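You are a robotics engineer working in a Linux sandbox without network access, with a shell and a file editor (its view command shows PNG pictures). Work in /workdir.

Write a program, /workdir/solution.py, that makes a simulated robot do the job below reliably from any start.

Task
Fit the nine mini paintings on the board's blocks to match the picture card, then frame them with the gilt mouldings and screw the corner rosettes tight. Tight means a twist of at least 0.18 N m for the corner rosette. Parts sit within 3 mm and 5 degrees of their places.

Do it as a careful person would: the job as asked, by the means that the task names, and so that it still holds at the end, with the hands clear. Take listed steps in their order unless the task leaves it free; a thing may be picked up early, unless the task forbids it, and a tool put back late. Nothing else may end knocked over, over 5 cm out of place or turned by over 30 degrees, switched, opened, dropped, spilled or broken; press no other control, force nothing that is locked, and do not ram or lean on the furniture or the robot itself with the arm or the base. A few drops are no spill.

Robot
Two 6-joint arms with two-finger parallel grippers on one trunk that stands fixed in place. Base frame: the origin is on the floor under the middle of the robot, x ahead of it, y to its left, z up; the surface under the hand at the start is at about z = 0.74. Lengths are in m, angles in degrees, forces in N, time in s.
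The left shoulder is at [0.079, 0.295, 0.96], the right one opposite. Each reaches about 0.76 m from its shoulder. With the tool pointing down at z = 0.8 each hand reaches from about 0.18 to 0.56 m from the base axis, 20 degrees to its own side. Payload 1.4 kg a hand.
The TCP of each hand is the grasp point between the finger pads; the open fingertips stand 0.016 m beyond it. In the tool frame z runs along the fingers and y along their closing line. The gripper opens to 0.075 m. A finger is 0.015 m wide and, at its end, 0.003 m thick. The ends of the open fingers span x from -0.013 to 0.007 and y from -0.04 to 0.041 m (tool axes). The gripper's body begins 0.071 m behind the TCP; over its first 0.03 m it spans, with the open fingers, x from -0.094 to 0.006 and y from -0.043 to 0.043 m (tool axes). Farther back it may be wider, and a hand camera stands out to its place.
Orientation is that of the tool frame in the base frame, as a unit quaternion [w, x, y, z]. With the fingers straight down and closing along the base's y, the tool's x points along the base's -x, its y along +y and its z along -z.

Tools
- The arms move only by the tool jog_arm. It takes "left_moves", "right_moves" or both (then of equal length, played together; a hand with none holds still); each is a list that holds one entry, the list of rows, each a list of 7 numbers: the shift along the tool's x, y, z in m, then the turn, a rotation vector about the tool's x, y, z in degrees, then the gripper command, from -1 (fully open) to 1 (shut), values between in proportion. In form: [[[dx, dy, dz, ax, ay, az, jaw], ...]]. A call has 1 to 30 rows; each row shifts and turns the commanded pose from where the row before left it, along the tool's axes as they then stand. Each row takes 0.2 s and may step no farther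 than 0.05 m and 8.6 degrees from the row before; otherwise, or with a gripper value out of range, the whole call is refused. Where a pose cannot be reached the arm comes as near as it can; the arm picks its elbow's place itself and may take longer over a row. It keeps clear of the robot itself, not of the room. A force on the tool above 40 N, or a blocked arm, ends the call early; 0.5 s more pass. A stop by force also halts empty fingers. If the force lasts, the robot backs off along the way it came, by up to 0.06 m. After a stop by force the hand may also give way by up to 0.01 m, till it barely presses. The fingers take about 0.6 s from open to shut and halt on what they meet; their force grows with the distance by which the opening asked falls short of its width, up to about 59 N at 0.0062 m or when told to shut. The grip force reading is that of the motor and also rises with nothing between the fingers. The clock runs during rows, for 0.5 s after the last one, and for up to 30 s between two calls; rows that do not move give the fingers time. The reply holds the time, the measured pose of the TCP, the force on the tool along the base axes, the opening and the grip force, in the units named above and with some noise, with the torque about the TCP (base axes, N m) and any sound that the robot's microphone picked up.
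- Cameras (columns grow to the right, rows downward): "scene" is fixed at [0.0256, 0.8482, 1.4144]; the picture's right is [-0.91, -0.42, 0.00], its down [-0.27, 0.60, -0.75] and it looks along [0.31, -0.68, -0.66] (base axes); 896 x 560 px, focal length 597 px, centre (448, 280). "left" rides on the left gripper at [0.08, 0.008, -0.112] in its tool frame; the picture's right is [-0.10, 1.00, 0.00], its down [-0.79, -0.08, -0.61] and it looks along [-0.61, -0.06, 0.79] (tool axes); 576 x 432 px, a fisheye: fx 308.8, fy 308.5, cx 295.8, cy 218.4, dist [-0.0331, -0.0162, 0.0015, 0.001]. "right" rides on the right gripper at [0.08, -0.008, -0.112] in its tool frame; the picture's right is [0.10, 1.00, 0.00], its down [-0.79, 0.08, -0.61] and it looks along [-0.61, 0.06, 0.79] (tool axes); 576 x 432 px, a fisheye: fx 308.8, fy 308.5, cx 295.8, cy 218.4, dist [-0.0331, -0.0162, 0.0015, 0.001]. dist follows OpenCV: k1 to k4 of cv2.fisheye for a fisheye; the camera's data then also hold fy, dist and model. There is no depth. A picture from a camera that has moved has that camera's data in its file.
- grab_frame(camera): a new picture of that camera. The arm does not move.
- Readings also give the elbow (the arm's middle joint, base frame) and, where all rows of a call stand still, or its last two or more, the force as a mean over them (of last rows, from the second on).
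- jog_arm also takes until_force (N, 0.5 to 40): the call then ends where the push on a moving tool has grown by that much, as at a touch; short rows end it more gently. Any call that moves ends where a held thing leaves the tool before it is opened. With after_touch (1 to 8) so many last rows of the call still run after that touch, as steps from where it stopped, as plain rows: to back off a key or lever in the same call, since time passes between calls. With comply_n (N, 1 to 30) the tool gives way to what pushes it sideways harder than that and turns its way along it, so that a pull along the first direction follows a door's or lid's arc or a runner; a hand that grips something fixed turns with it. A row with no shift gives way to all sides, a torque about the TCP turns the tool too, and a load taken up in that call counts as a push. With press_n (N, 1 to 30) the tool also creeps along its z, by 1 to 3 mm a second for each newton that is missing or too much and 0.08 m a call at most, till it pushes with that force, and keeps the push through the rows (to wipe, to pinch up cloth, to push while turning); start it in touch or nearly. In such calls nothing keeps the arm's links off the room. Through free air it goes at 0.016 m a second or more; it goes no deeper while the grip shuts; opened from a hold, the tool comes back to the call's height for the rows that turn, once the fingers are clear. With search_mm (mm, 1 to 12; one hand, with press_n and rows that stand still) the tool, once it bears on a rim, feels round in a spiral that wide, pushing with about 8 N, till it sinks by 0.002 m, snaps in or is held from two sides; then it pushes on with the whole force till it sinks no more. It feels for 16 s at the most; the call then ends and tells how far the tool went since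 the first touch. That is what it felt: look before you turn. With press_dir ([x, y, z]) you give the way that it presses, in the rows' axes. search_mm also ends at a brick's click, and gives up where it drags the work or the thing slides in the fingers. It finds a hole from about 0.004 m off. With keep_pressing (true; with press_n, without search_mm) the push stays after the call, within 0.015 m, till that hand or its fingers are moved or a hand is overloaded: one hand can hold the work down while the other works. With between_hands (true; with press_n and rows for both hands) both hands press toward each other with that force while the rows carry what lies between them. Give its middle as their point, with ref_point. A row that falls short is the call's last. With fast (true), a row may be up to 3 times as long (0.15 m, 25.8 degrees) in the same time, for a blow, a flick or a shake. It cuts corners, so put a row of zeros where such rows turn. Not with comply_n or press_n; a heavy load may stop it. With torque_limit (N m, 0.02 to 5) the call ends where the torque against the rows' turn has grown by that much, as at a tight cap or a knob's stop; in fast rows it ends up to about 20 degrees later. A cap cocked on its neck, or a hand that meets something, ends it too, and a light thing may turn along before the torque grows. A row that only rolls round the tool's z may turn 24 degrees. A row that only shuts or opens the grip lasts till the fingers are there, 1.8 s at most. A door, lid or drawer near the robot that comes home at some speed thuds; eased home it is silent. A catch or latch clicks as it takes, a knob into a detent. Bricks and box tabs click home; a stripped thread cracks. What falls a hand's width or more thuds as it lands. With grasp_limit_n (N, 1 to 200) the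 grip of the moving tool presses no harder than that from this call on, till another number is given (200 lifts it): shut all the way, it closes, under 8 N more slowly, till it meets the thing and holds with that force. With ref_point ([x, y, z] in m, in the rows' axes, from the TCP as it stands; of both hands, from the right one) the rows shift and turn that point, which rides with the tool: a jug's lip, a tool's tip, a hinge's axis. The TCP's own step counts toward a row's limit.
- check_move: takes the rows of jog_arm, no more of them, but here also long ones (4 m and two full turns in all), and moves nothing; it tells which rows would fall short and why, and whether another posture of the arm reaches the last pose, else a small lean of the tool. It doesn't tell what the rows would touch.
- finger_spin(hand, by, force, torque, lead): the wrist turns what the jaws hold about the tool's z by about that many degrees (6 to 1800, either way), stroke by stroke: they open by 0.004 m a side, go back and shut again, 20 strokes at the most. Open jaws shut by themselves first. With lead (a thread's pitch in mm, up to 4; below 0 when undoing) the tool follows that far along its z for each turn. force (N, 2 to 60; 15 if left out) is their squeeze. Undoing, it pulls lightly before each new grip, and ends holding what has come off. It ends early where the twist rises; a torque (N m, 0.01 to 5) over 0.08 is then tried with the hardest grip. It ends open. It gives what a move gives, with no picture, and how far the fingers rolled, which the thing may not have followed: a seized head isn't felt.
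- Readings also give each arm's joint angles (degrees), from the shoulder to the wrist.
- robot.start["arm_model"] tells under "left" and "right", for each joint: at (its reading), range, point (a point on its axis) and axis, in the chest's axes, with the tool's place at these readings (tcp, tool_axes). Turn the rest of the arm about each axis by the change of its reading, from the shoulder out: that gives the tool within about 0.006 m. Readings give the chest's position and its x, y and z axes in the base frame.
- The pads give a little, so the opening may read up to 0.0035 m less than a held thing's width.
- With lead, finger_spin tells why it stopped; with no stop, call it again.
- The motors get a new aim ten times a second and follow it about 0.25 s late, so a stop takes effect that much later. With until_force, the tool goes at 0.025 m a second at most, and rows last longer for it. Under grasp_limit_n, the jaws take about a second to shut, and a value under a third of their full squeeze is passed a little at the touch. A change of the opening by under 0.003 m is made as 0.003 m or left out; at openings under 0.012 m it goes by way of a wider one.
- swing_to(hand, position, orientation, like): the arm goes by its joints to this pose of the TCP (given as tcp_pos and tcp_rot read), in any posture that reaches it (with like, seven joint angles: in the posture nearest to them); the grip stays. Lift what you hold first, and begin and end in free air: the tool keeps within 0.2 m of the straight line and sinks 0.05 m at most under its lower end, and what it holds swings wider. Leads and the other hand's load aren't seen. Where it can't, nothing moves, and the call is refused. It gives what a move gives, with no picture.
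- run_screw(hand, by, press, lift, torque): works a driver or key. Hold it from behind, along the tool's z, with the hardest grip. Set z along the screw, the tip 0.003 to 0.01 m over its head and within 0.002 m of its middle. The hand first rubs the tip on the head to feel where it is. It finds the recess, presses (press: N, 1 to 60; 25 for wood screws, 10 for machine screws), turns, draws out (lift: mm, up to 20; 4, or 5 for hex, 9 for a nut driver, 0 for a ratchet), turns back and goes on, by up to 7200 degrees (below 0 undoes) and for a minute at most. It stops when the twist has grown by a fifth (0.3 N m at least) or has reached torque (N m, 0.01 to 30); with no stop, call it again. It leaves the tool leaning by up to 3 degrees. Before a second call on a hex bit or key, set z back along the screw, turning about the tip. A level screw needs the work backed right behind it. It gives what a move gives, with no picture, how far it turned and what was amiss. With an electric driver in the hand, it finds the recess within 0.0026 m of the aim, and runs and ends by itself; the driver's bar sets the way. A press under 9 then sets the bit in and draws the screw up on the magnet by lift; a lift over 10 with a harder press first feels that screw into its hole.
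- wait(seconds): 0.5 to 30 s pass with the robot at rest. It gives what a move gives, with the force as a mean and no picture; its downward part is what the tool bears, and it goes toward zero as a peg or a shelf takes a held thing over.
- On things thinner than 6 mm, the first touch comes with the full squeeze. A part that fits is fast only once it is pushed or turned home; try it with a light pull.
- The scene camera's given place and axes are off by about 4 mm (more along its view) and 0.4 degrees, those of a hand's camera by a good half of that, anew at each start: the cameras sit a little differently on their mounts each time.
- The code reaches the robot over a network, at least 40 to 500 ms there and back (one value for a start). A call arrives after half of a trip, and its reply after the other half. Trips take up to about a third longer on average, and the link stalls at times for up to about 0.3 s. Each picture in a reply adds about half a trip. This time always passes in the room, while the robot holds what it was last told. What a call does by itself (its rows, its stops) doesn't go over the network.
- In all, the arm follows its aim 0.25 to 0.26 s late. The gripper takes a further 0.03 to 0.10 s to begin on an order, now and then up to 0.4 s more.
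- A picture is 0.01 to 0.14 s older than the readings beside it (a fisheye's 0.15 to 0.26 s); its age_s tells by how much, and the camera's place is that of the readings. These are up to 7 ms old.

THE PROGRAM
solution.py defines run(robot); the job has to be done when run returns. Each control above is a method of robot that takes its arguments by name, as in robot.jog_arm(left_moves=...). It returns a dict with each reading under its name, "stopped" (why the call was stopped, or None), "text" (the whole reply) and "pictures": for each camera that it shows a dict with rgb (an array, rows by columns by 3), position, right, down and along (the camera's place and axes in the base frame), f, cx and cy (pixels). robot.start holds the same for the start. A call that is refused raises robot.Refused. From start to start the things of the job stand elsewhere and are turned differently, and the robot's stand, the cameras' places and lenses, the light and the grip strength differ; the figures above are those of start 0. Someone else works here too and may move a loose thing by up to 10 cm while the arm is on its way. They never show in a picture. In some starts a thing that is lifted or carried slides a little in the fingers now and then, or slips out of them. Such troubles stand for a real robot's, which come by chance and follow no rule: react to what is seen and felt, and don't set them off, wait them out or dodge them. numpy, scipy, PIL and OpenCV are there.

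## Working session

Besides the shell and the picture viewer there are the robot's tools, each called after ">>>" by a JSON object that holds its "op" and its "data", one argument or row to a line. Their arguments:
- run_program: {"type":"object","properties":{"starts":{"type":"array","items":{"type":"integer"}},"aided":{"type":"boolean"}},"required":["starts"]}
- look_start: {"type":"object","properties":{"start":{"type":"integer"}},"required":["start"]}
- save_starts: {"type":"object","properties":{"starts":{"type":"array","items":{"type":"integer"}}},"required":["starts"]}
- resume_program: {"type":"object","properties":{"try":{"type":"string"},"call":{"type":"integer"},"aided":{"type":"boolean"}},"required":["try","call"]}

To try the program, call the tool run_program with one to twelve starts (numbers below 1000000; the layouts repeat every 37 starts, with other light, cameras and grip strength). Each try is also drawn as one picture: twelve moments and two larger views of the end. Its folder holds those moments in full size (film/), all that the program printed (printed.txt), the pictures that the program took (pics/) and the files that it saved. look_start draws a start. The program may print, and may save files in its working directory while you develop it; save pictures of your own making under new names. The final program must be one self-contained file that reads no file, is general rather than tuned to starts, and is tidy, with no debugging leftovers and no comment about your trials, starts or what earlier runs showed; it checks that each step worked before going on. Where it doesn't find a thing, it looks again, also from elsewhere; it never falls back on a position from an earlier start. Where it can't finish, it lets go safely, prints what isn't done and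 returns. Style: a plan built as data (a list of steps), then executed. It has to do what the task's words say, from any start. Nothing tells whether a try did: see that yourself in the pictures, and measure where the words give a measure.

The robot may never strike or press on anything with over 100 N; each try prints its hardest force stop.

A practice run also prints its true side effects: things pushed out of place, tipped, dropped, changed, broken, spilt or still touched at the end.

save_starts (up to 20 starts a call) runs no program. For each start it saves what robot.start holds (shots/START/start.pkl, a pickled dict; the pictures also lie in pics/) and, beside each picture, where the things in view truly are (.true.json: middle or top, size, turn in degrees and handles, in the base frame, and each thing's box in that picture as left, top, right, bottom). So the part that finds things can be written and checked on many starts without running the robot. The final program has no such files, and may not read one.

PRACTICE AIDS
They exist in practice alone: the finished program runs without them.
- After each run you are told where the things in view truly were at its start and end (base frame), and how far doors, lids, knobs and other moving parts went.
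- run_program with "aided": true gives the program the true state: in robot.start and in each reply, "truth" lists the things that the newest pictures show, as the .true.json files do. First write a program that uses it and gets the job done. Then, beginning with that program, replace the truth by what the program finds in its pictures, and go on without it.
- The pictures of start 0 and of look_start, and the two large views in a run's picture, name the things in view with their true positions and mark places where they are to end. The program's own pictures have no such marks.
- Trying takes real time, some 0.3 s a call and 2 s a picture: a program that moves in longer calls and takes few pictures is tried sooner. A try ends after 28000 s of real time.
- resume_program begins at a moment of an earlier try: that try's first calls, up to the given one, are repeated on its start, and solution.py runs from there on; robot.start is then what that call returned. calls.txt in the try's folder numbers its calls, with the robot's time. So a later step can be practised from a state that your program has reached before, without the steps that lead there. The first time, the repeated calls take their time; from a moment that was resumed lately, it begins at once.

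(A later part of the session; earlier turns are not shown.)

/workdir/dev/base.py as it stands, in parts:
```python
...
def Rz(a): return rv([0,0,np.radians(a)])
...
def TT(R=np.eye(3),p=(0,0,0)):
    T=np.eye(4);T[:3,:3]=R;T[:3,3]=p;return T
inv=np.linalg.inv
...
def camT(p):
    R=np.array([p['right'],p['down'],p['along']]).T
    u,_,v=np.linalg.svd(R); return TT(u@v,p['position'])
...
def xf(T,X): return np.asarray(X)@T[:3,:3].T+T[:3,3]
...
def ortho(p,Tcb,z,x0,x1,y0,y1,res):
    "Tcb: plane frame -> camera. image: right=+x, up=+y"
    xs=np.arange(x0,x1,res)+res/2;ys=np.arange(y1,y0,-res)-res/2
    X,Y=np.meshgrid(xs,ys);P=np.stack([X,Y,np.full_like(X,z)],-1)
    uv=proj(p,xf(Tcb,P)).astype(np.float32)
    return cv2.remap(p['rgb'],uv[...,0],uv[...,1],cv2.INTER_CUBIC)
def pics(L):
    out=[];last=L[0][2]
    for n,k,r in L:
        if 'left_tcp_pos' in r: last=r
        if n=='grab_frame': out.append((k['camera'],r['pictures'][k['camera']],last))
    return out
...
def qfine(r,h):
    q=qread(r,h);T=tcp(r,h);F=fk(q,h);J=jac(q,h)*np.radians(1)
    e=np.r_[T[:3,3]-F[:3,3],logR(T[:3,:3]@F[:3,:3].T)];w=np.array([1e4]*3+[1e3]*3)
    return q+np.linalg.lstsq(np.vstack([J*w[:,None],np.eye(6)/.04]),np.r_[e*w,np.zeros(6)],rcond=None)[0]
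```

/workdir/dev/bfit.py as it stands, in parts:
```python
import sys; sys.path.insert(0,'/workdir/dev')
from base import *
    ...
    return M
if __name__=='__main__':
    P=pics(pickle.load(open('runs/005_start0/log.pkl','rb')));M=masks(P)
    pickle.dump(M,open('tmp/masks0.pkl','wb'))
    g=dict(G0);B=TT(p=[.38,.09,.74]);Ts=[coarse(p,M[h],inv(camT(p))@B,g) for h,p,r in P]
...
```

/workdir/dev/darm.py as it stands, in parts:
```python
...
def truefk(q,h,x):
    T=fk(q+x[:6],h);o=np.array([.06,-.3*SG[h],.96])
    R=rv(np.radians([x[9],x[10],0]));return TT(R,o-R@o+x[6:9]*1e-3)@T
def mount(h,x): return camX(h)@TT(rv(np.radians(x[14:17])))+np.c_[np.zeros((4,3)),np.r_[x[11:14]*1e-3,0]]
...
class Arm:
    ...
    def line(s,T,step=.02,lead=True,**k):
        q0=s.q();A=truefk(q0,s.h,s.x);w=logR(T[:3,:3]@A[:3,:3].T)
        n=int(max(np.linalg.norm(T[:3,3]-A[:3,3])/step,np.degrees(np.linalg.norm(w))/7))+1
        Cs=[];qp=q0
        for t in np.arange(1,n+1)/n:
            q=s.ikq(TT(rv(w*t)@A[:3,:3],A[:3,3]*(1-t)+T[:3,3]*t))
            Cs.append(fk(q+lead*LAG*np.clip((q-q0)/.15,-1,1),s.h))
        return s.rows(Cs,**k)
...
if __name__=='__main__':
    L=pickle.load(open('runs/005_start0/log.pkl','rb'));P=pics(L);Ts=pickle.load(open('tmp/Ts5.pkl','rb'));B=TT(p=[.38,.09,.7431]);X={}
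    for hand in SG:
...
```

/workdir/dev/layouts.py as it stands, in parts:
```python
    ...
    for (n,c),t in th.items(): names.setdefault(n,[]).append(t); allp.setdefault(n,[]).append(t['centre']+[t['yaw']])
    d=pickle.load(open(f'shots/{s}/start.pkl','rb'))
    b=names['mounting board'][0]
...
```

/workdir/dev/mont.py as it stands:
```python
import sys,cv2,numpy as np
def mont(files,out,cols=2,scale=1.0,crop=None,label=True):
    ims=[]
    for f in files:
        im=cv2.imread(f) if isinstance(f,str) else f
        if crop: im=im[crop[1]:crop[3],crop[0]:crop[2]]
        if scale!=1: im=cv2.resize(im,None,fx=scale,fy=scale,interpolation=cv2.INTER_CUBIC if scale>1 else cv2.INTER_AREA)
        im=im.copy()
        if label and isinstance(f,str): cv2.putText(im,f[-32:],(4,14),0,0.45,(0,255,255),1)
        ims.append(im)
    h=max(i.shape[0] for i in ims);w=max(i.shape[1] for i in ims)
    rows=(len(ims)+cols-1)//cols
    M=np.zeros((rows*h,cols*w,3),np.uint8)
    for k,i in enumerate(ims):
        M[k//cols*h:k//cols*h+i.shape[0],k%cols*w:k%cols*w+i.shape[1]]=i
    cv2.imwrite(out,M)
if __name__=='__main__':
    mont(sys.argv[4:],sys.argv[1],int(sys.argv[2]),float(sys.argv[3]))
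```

```bash
cd /workdir; d=$(ls -d runs/* | tail -1); cat $d/printed.txt | cut -c1-600 | head -8; python3 - $(ls $d/pics/*right.png | tail -8) <<'E'
import sys; sys.path.insert(0,'dev')
from mont import mont
mont(sys.argv[1:],'tmp/a.png',4,2,(200,110,400,270))
E
```

```text
ease 60.6 err [ 0.2 -0.1  0.3] [-0. -0. -0.] lag [-0.2  0.1 -0.3] F [0.9, 0.1, 6.5] w 0.03 55.7  
STOPPED finger_spin the grip shut on nothing
spin 85.7 err [-3.2  3.7 -5.9] [-0.1  1.4 79.8] lag [2.1 0.4 8.7] F [-0.7, -0.3, 0.7] w 0.0051 18.6 the grip shut on nothing [('fingers rolled', 100.0), ('strokes', 2)]
['clock: 85.7', 'fingers rolled: 100.0', 'strokes: 2', 'stopped: the grip shut on nothing'] [0.0, 0.0, 0.02]
[0.38, 0.09, 0.757] -90.0
spin 105.0 err [  0.5  -1.2 -10.1] [ -1.5  -0.5 -99. ] lag [-2.5 -0.6 12. ] F [0.0, 0.5, 0.3] w 0.0123 0.0  [('fingers rolled', 360.0), ('strokes', 3)]
['clock: 105.0', 'fingers rolled: 360.0', 'strokes: 3'] [0.01, 0.04, 0.0]
[0.379, 0.091, 0.757] -91.0
```

View /workdir/tmp/a.png

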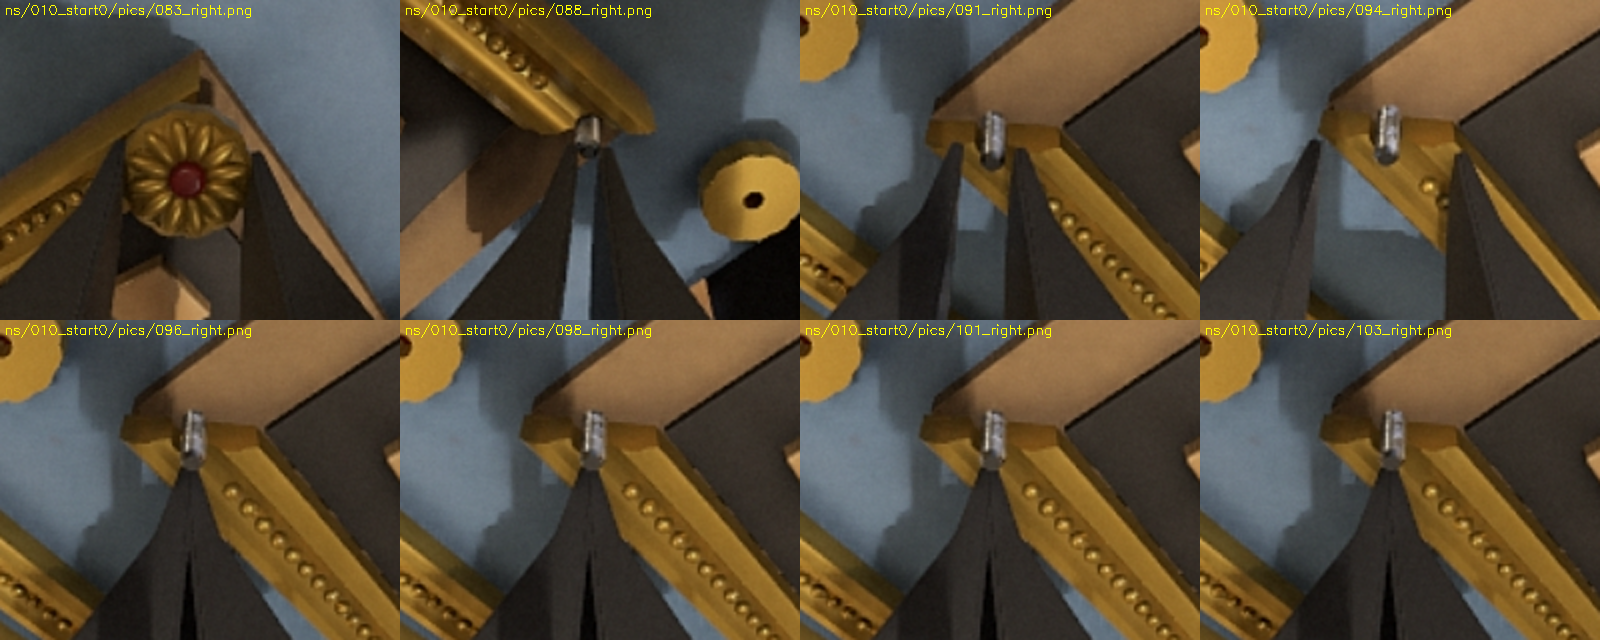

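```bash
cd /workdir
python3 - <<'E'
import sys; sys.path.insert(0,'dev')
from base import *
from mont import mont
ims=[]
for s in range(37):
    d=pickle.load(open(f'shots/{s}/start.pkl','rb'));p=d['pictures']['scene']
    im=ortho(p,inv(camT(p))@TT(Rz(-90)),.74,-.9,.9,.1,1.1,.005).copy()
    for x in(.2,.4,.6,.8): cv2.line(im,(0,int((1.1-x)/.005)),(360,int((1.1-x)/.005)),(0,255,0),1)
    cv2.putText(im,str(s),(3,20),0,.7,(255,255,0),2);ims.append(im[...,::-1])
mont(ims,'tmp/a.png',5)
E
```

```text
(no output)
```

View /workdir/tmp/a.png

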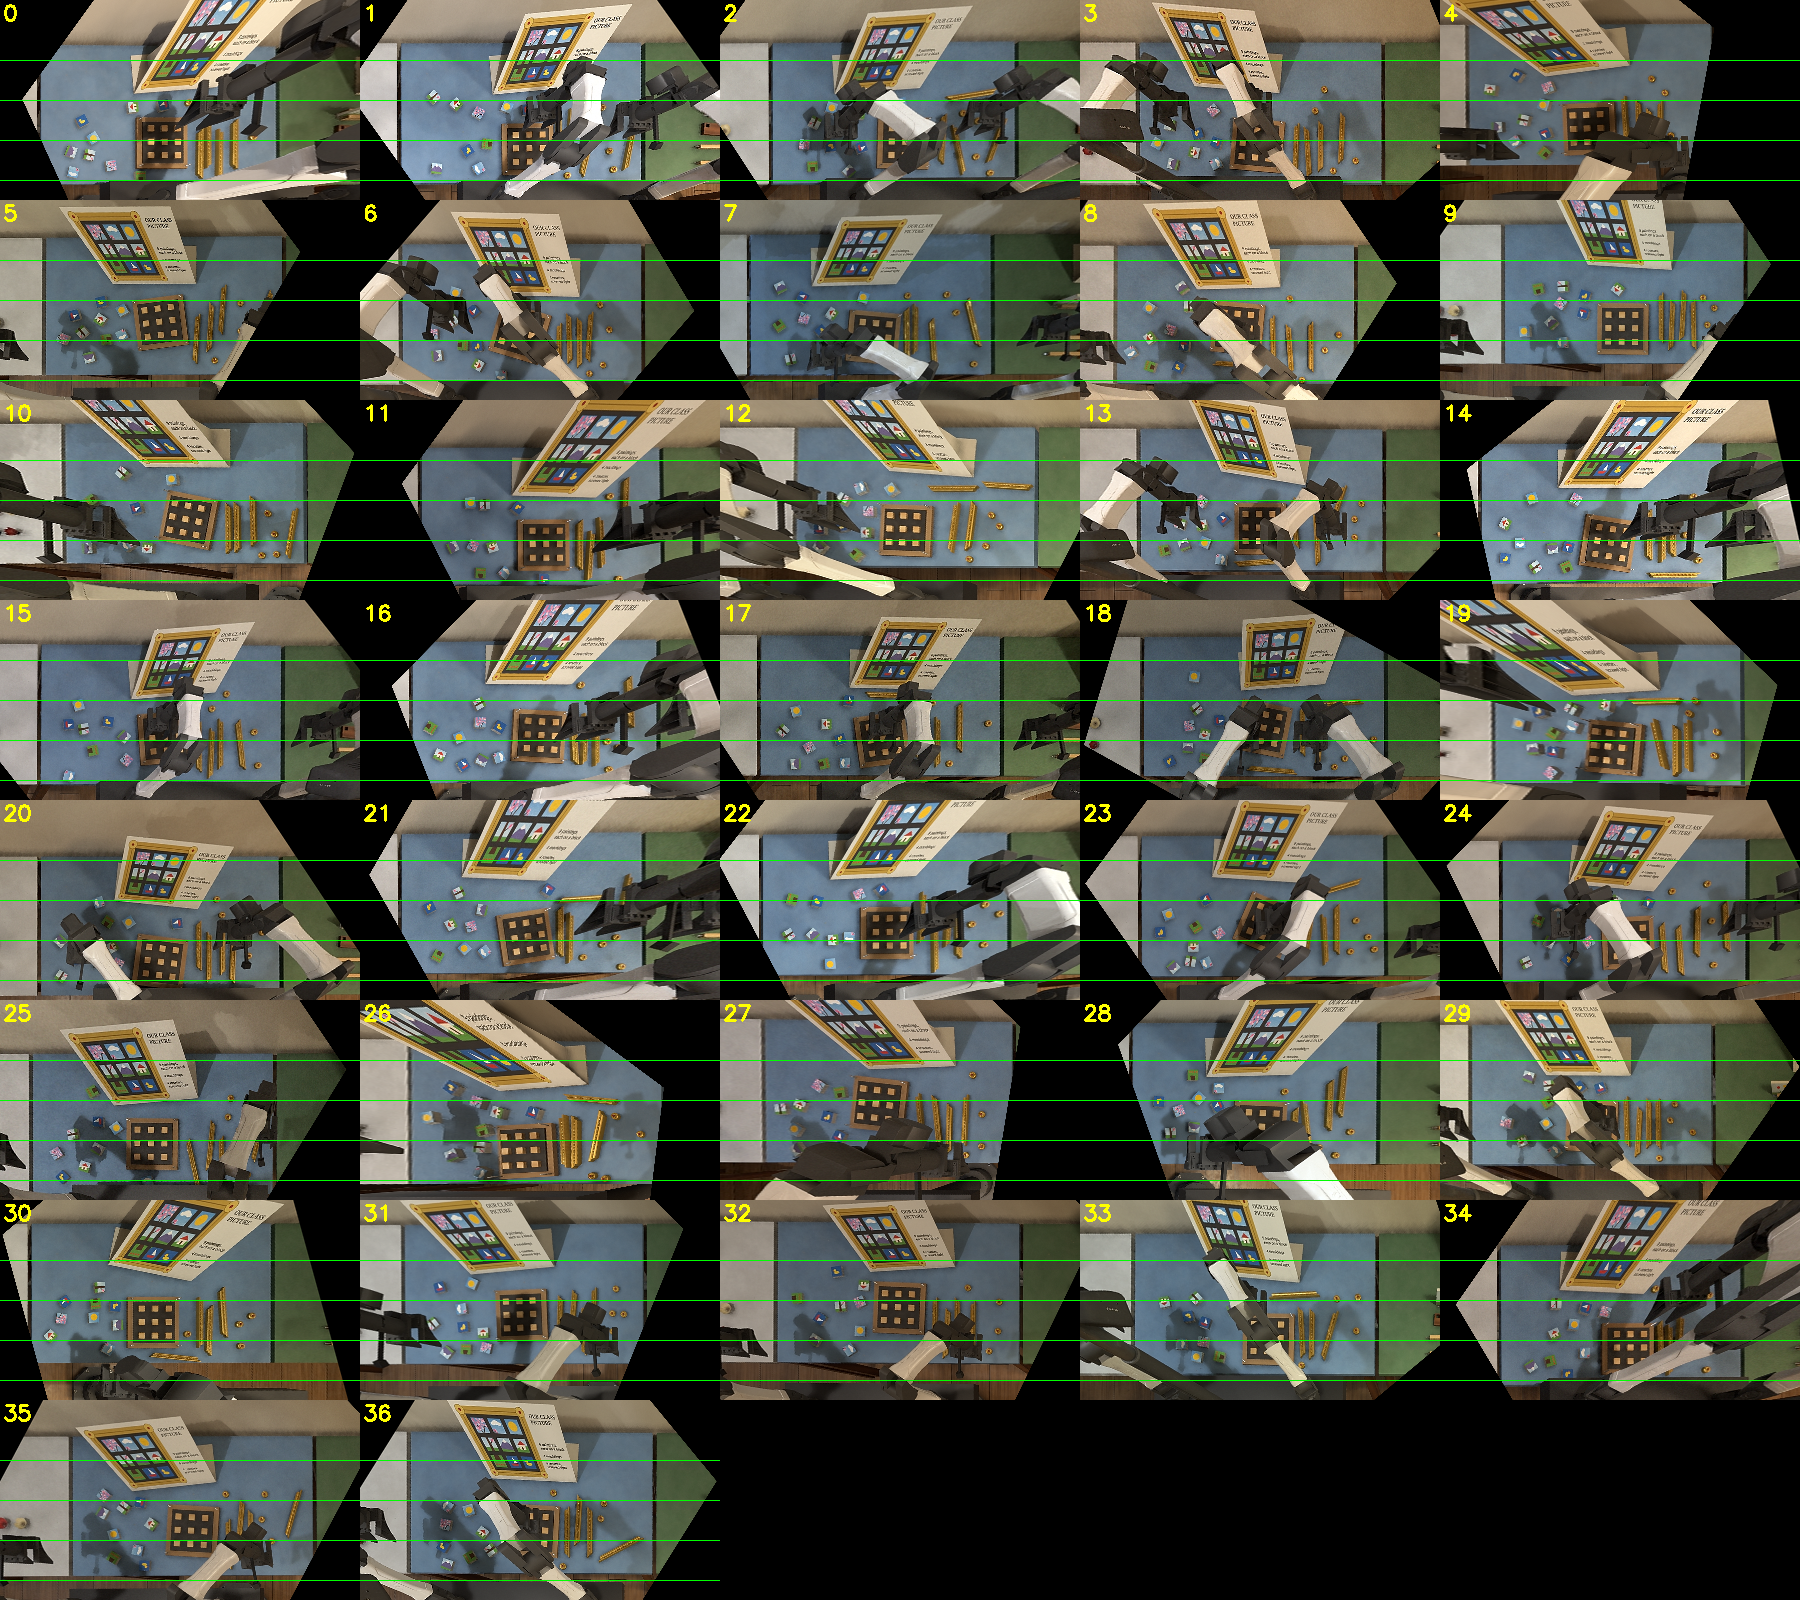

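```bash
cd /workdir
cat > dev/geo1.py <<'E'
import sys; sys.path.insert(0,'/workdir/dev')
from bfit import *
from mont import mont
P=pics(pickle.load(open('runs/005_start0/log.pkl','rb')));Ts=pickle.load(open('tmp/Ts5.pkl','rb'));M=pickle.load(open('tmp/masks0.pkl','rb'))
Ts=[T@TT(p=[0,0,-.0031]) for T in Ts]   # board frame with z=0 on the table
def stack(z,x0,x1,y0,y1,res,maxd=.25,F=np.eye(4)):
    S=[]
    for (h,p,r),T in zip(P,Ts):
        T=T@F;c=xf(T,[(x0+x1)/2,(y0+y1)/2,z])
        if np.linalg.norm(c)>maxd: continue
        m=ortho(dict(p,rgb=M[h]),T,z,x0,x1,y0,y1,res)>.95
        im=ortho(p,T,z,x0,x1,y0,y1,res).astype(np.float32);im[~m]=np.nan;S.append(im)
    return np.nan_to_num(np.nanmedian(S,0)).astype(np.uint8),len(S)
if __name__=='__main__':
  ims=[]
  for k in range(4):
    for z in(.012,.015,.016,.030,.032,.034):
        im,n=stack(z,.095,.135,.095,.135,.00015,.22,TT(Rz(90*k)))
        u=int((.1145-.095)/.00015);cv2.circle(im,(u,267-u),20,(0,255,0),1);cv2.putText(im,f'{z} n{n}',(3,14),0,.5,(255,255,0),1)
        for e in(.102,.1265): u=int((e-.095)/.00015);cv2.circle(im,(u,267-u),2,(0,255,0),-1)
        ims.append(im[...,::-1])
  mont(ims,'tmp/a.png',6)
E
python3 dev/geo1.py 2>/dev/null
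```

```text
(no output)
```

View /workdir/tmp/a.png

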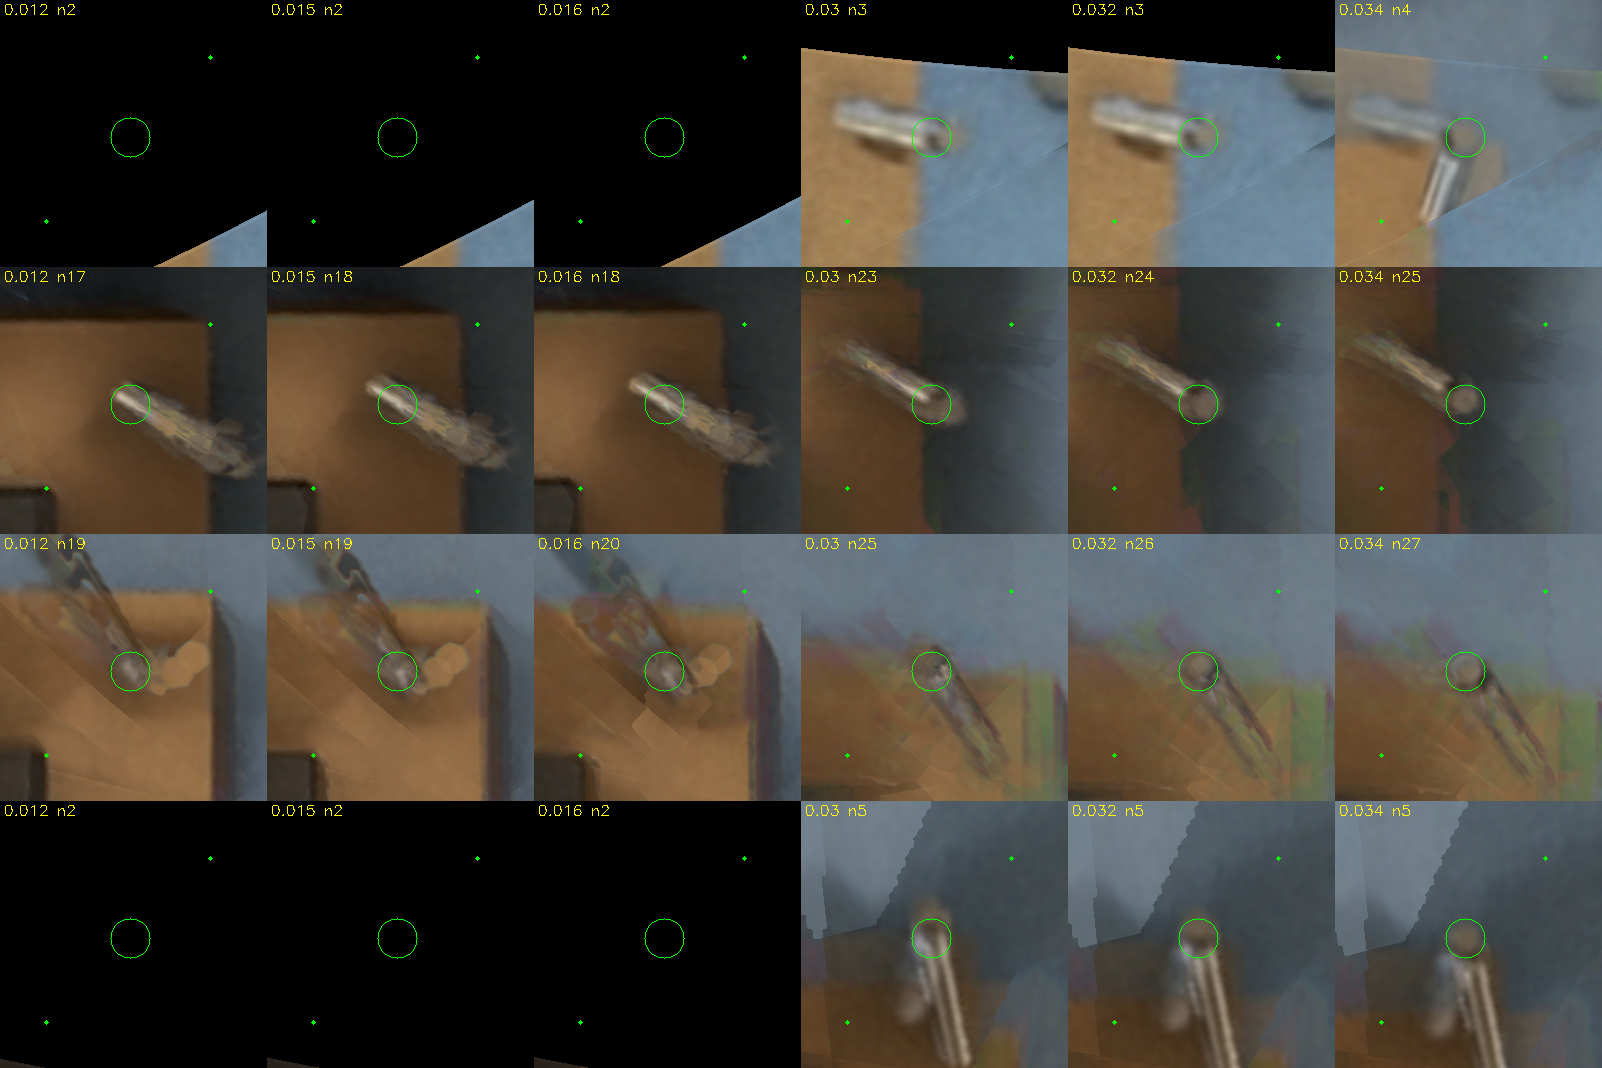

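```bash
cd /workdir; python3 - <<'E'
import sys; sys.path.insert(0,'dev')
from darm import *
from mont import mont
X=pickle.load(open('tmp/cal0.pkl','rb'))
P=[p for p in pics(pickle.load(open('runs/009_start0/log.pkl','rb'))) if p[0]=='left']
ims=[]
for k,F in((3,'xz'),(4,'xz'),(5,'yz'),(6,'yz')):
    h,p,r=P[k];C=truefk(qfine(r,'left'),'left',X['left'])@mount('left',X['left']);T=truefk(qfine(r,'right'),'right',X['right'])
    print(xf(inv(T),C[:3,3]))
    if F=='xz': A=TT(np.array([[1,0,0],[0,0,-1],[0,1,0.]]).T,[0,.016,0]);rg=(-.12,.11,-.03,.2)
    else: A=TT(np.array([[0,1,0],[0,0,-1],[-1,0,0.]]).T,[-.005,0,0]);rg=(-.115,.115,-.03,.2)
    im=ortho(p,inv(C)@T@A,0,*rg,.0005);im=(255*(im/255.)**.55).astype(np.uint8)
    for u in np.arange(-.12,.12,.02):
        for v in np.arange(-.02,.2,.02): cv2.circle(im,(int((u-rg[0])/.0005),int((rg[3]-v)/.0005)),3 if abs(u)+abs(v)<1e-6 else 1,(255,0,0),-1)
    ims.append(im[...,::-1])
mont(ims,'tmp/a.png',4)
E
```

```text
[-0.06  0.17  0.05]
[-0.04  0.19 -0.02]
[-0.18  0.09 -0.03]
[-0.19  0.06  0.04]
```

View /workdir/tmp/a.png

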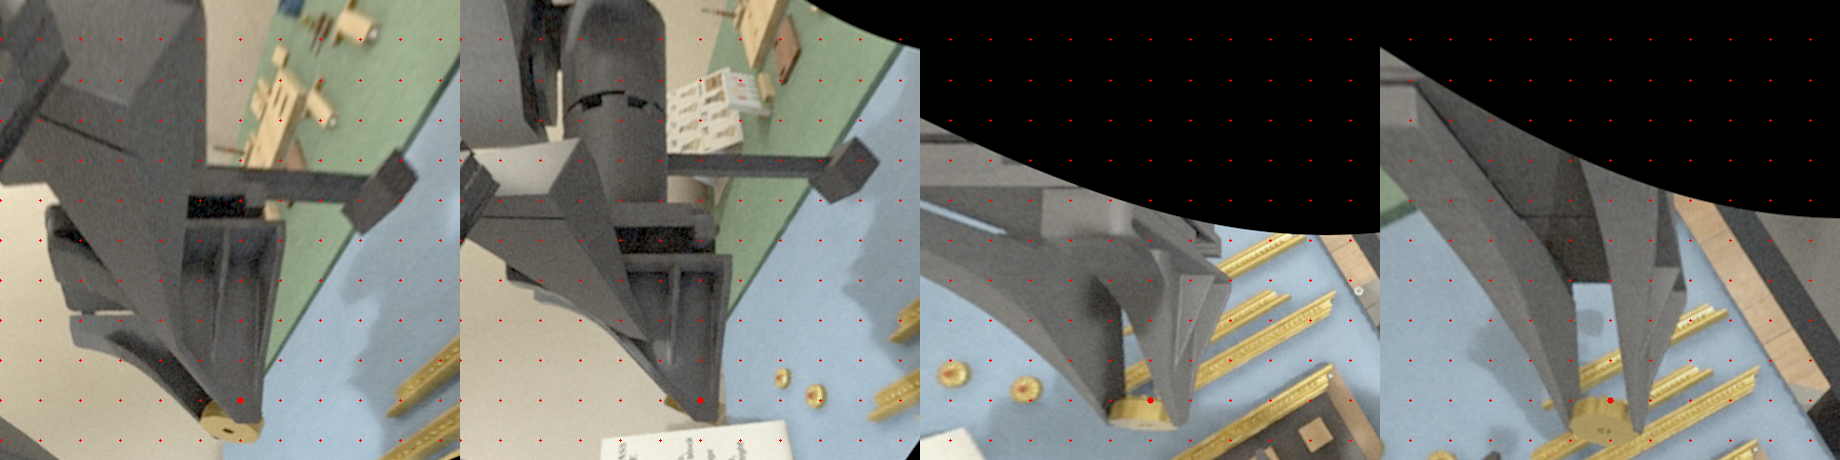

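```bash
cd /workdir; ls; ls dev; wc -l dev/*.py; cat solution.py
```

```text
dev
pics
runs
shots
solution.py
start0
tmp
__pycache__
base.py
bfit.py
darm.py
geo1.py
kfit.py
kfit2.py
kfit3.py
layouts.py
mont.py
   83 dev/base.py
  108 dev/bfit.py
   63 dev/darm.py
   22 dev/geo1.py
   28 dev/kfit.py
   36 dev/kfit2.py
   57 dev/kfit3.py
   29 dev/layouts.py
   18 dev/mont.py
  444 total
import sys; sys.path.insert(0,'/workdir/dev')
from darm import *
def truth(R,name,near,cam='right'):
    r=R.grab_frame(camera=cam)
    t=min((t for t in r['truth'] if t['name']==name),key=lambda t:np.linalg.norm(np.array(t['centre'][:2])-near[:2]));print('   truth',t['centre'],t['yaw'],t['tilt'],t['foot_top_z'],'board',r['truth'][0]['centre'],r['truth'][0]['yaw'])
def run(robot):
    R=Rec(robot);X=pickle.load(open('/workdir/tmp/cal0.pkl','rb'));a=Arm(R,'left',X['left']);b=Arm(R,'right',X['right'])
    try: go(R,a,b)
    finally: R.save()
def inspect(R,b,c,axis,N,cone=.6):
    rng=np.random.default_rng(0);n=0
    for i in range(9000):
        d=axis+rng.normal(size=3)*.45;d/=np.linalg.norm(d)
        if d@axis<cone: continue
        z=-d;x=np.cross(rng.normal(size=3),z);x/=np.linalg.norm(x);C=TT(np.c_[x,np.cross(z,x),z]@Rx(-15),c+d*.185)
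        Tb=C@inv(camX(b.h));q=b.ikq(Tb)
        if q is None or abs(q[3])>80 or abs(q[4])>80 or abs(q[5])>110 or Tb[2,3]<.9 or q[2]>150 or abs(q[0])>90: continue
        if b.swing(Tb): R.grab_frame(camera=b.h);n+=1
        if n==N: break
def gem(R,b,p,z):
    pic=R.grab_frame(camera=b.h)['pictures'][b.h]
    im=ortho(pic,inv(b.cam()),z,p[0]-.02,p[0]+.02,p[1]-.02,p[1]+.02,.00025).astype(float)
    w=(im[...,0]>1.7*im[...,1]+5);ys,xs=np.nonzero(w)
    g=np.array([p[0]-.02+(xs.mean()+.5)*.00025,p[1]+.02-(ys.mean()+.5)*.00025,z]);print('gem',g*1e3,'in tool',xf(inv(b.pose()),g)*1e3);return g
def go(R,a,b):
    b.jaw=1
    L=pickle.load(open('/workdir/runs/009_start0/log.pkl','rb'));R.wait(seconds=.5)
    b.cmd=tcp(R.last,'right');T0=b.pose()
    R.jog_arm(right_moves=[[[0,0,-.007,0,0,0,1]]]);b.show('ease',T0)
    for i in range(7):
        r=R.finger_spin(hand='right',by=360,force=15,lead=1.0,torque=.25);b.show('spin',T0)
        print([l for l in r['text'].split('\n') if not l.startswith(('left','chest','right_'))], r['right_ft_torque'])
        r=R.grab_frame(camera='right');print(r['truth'][0]['centre'],r['truth'][0]['yaw'])
```

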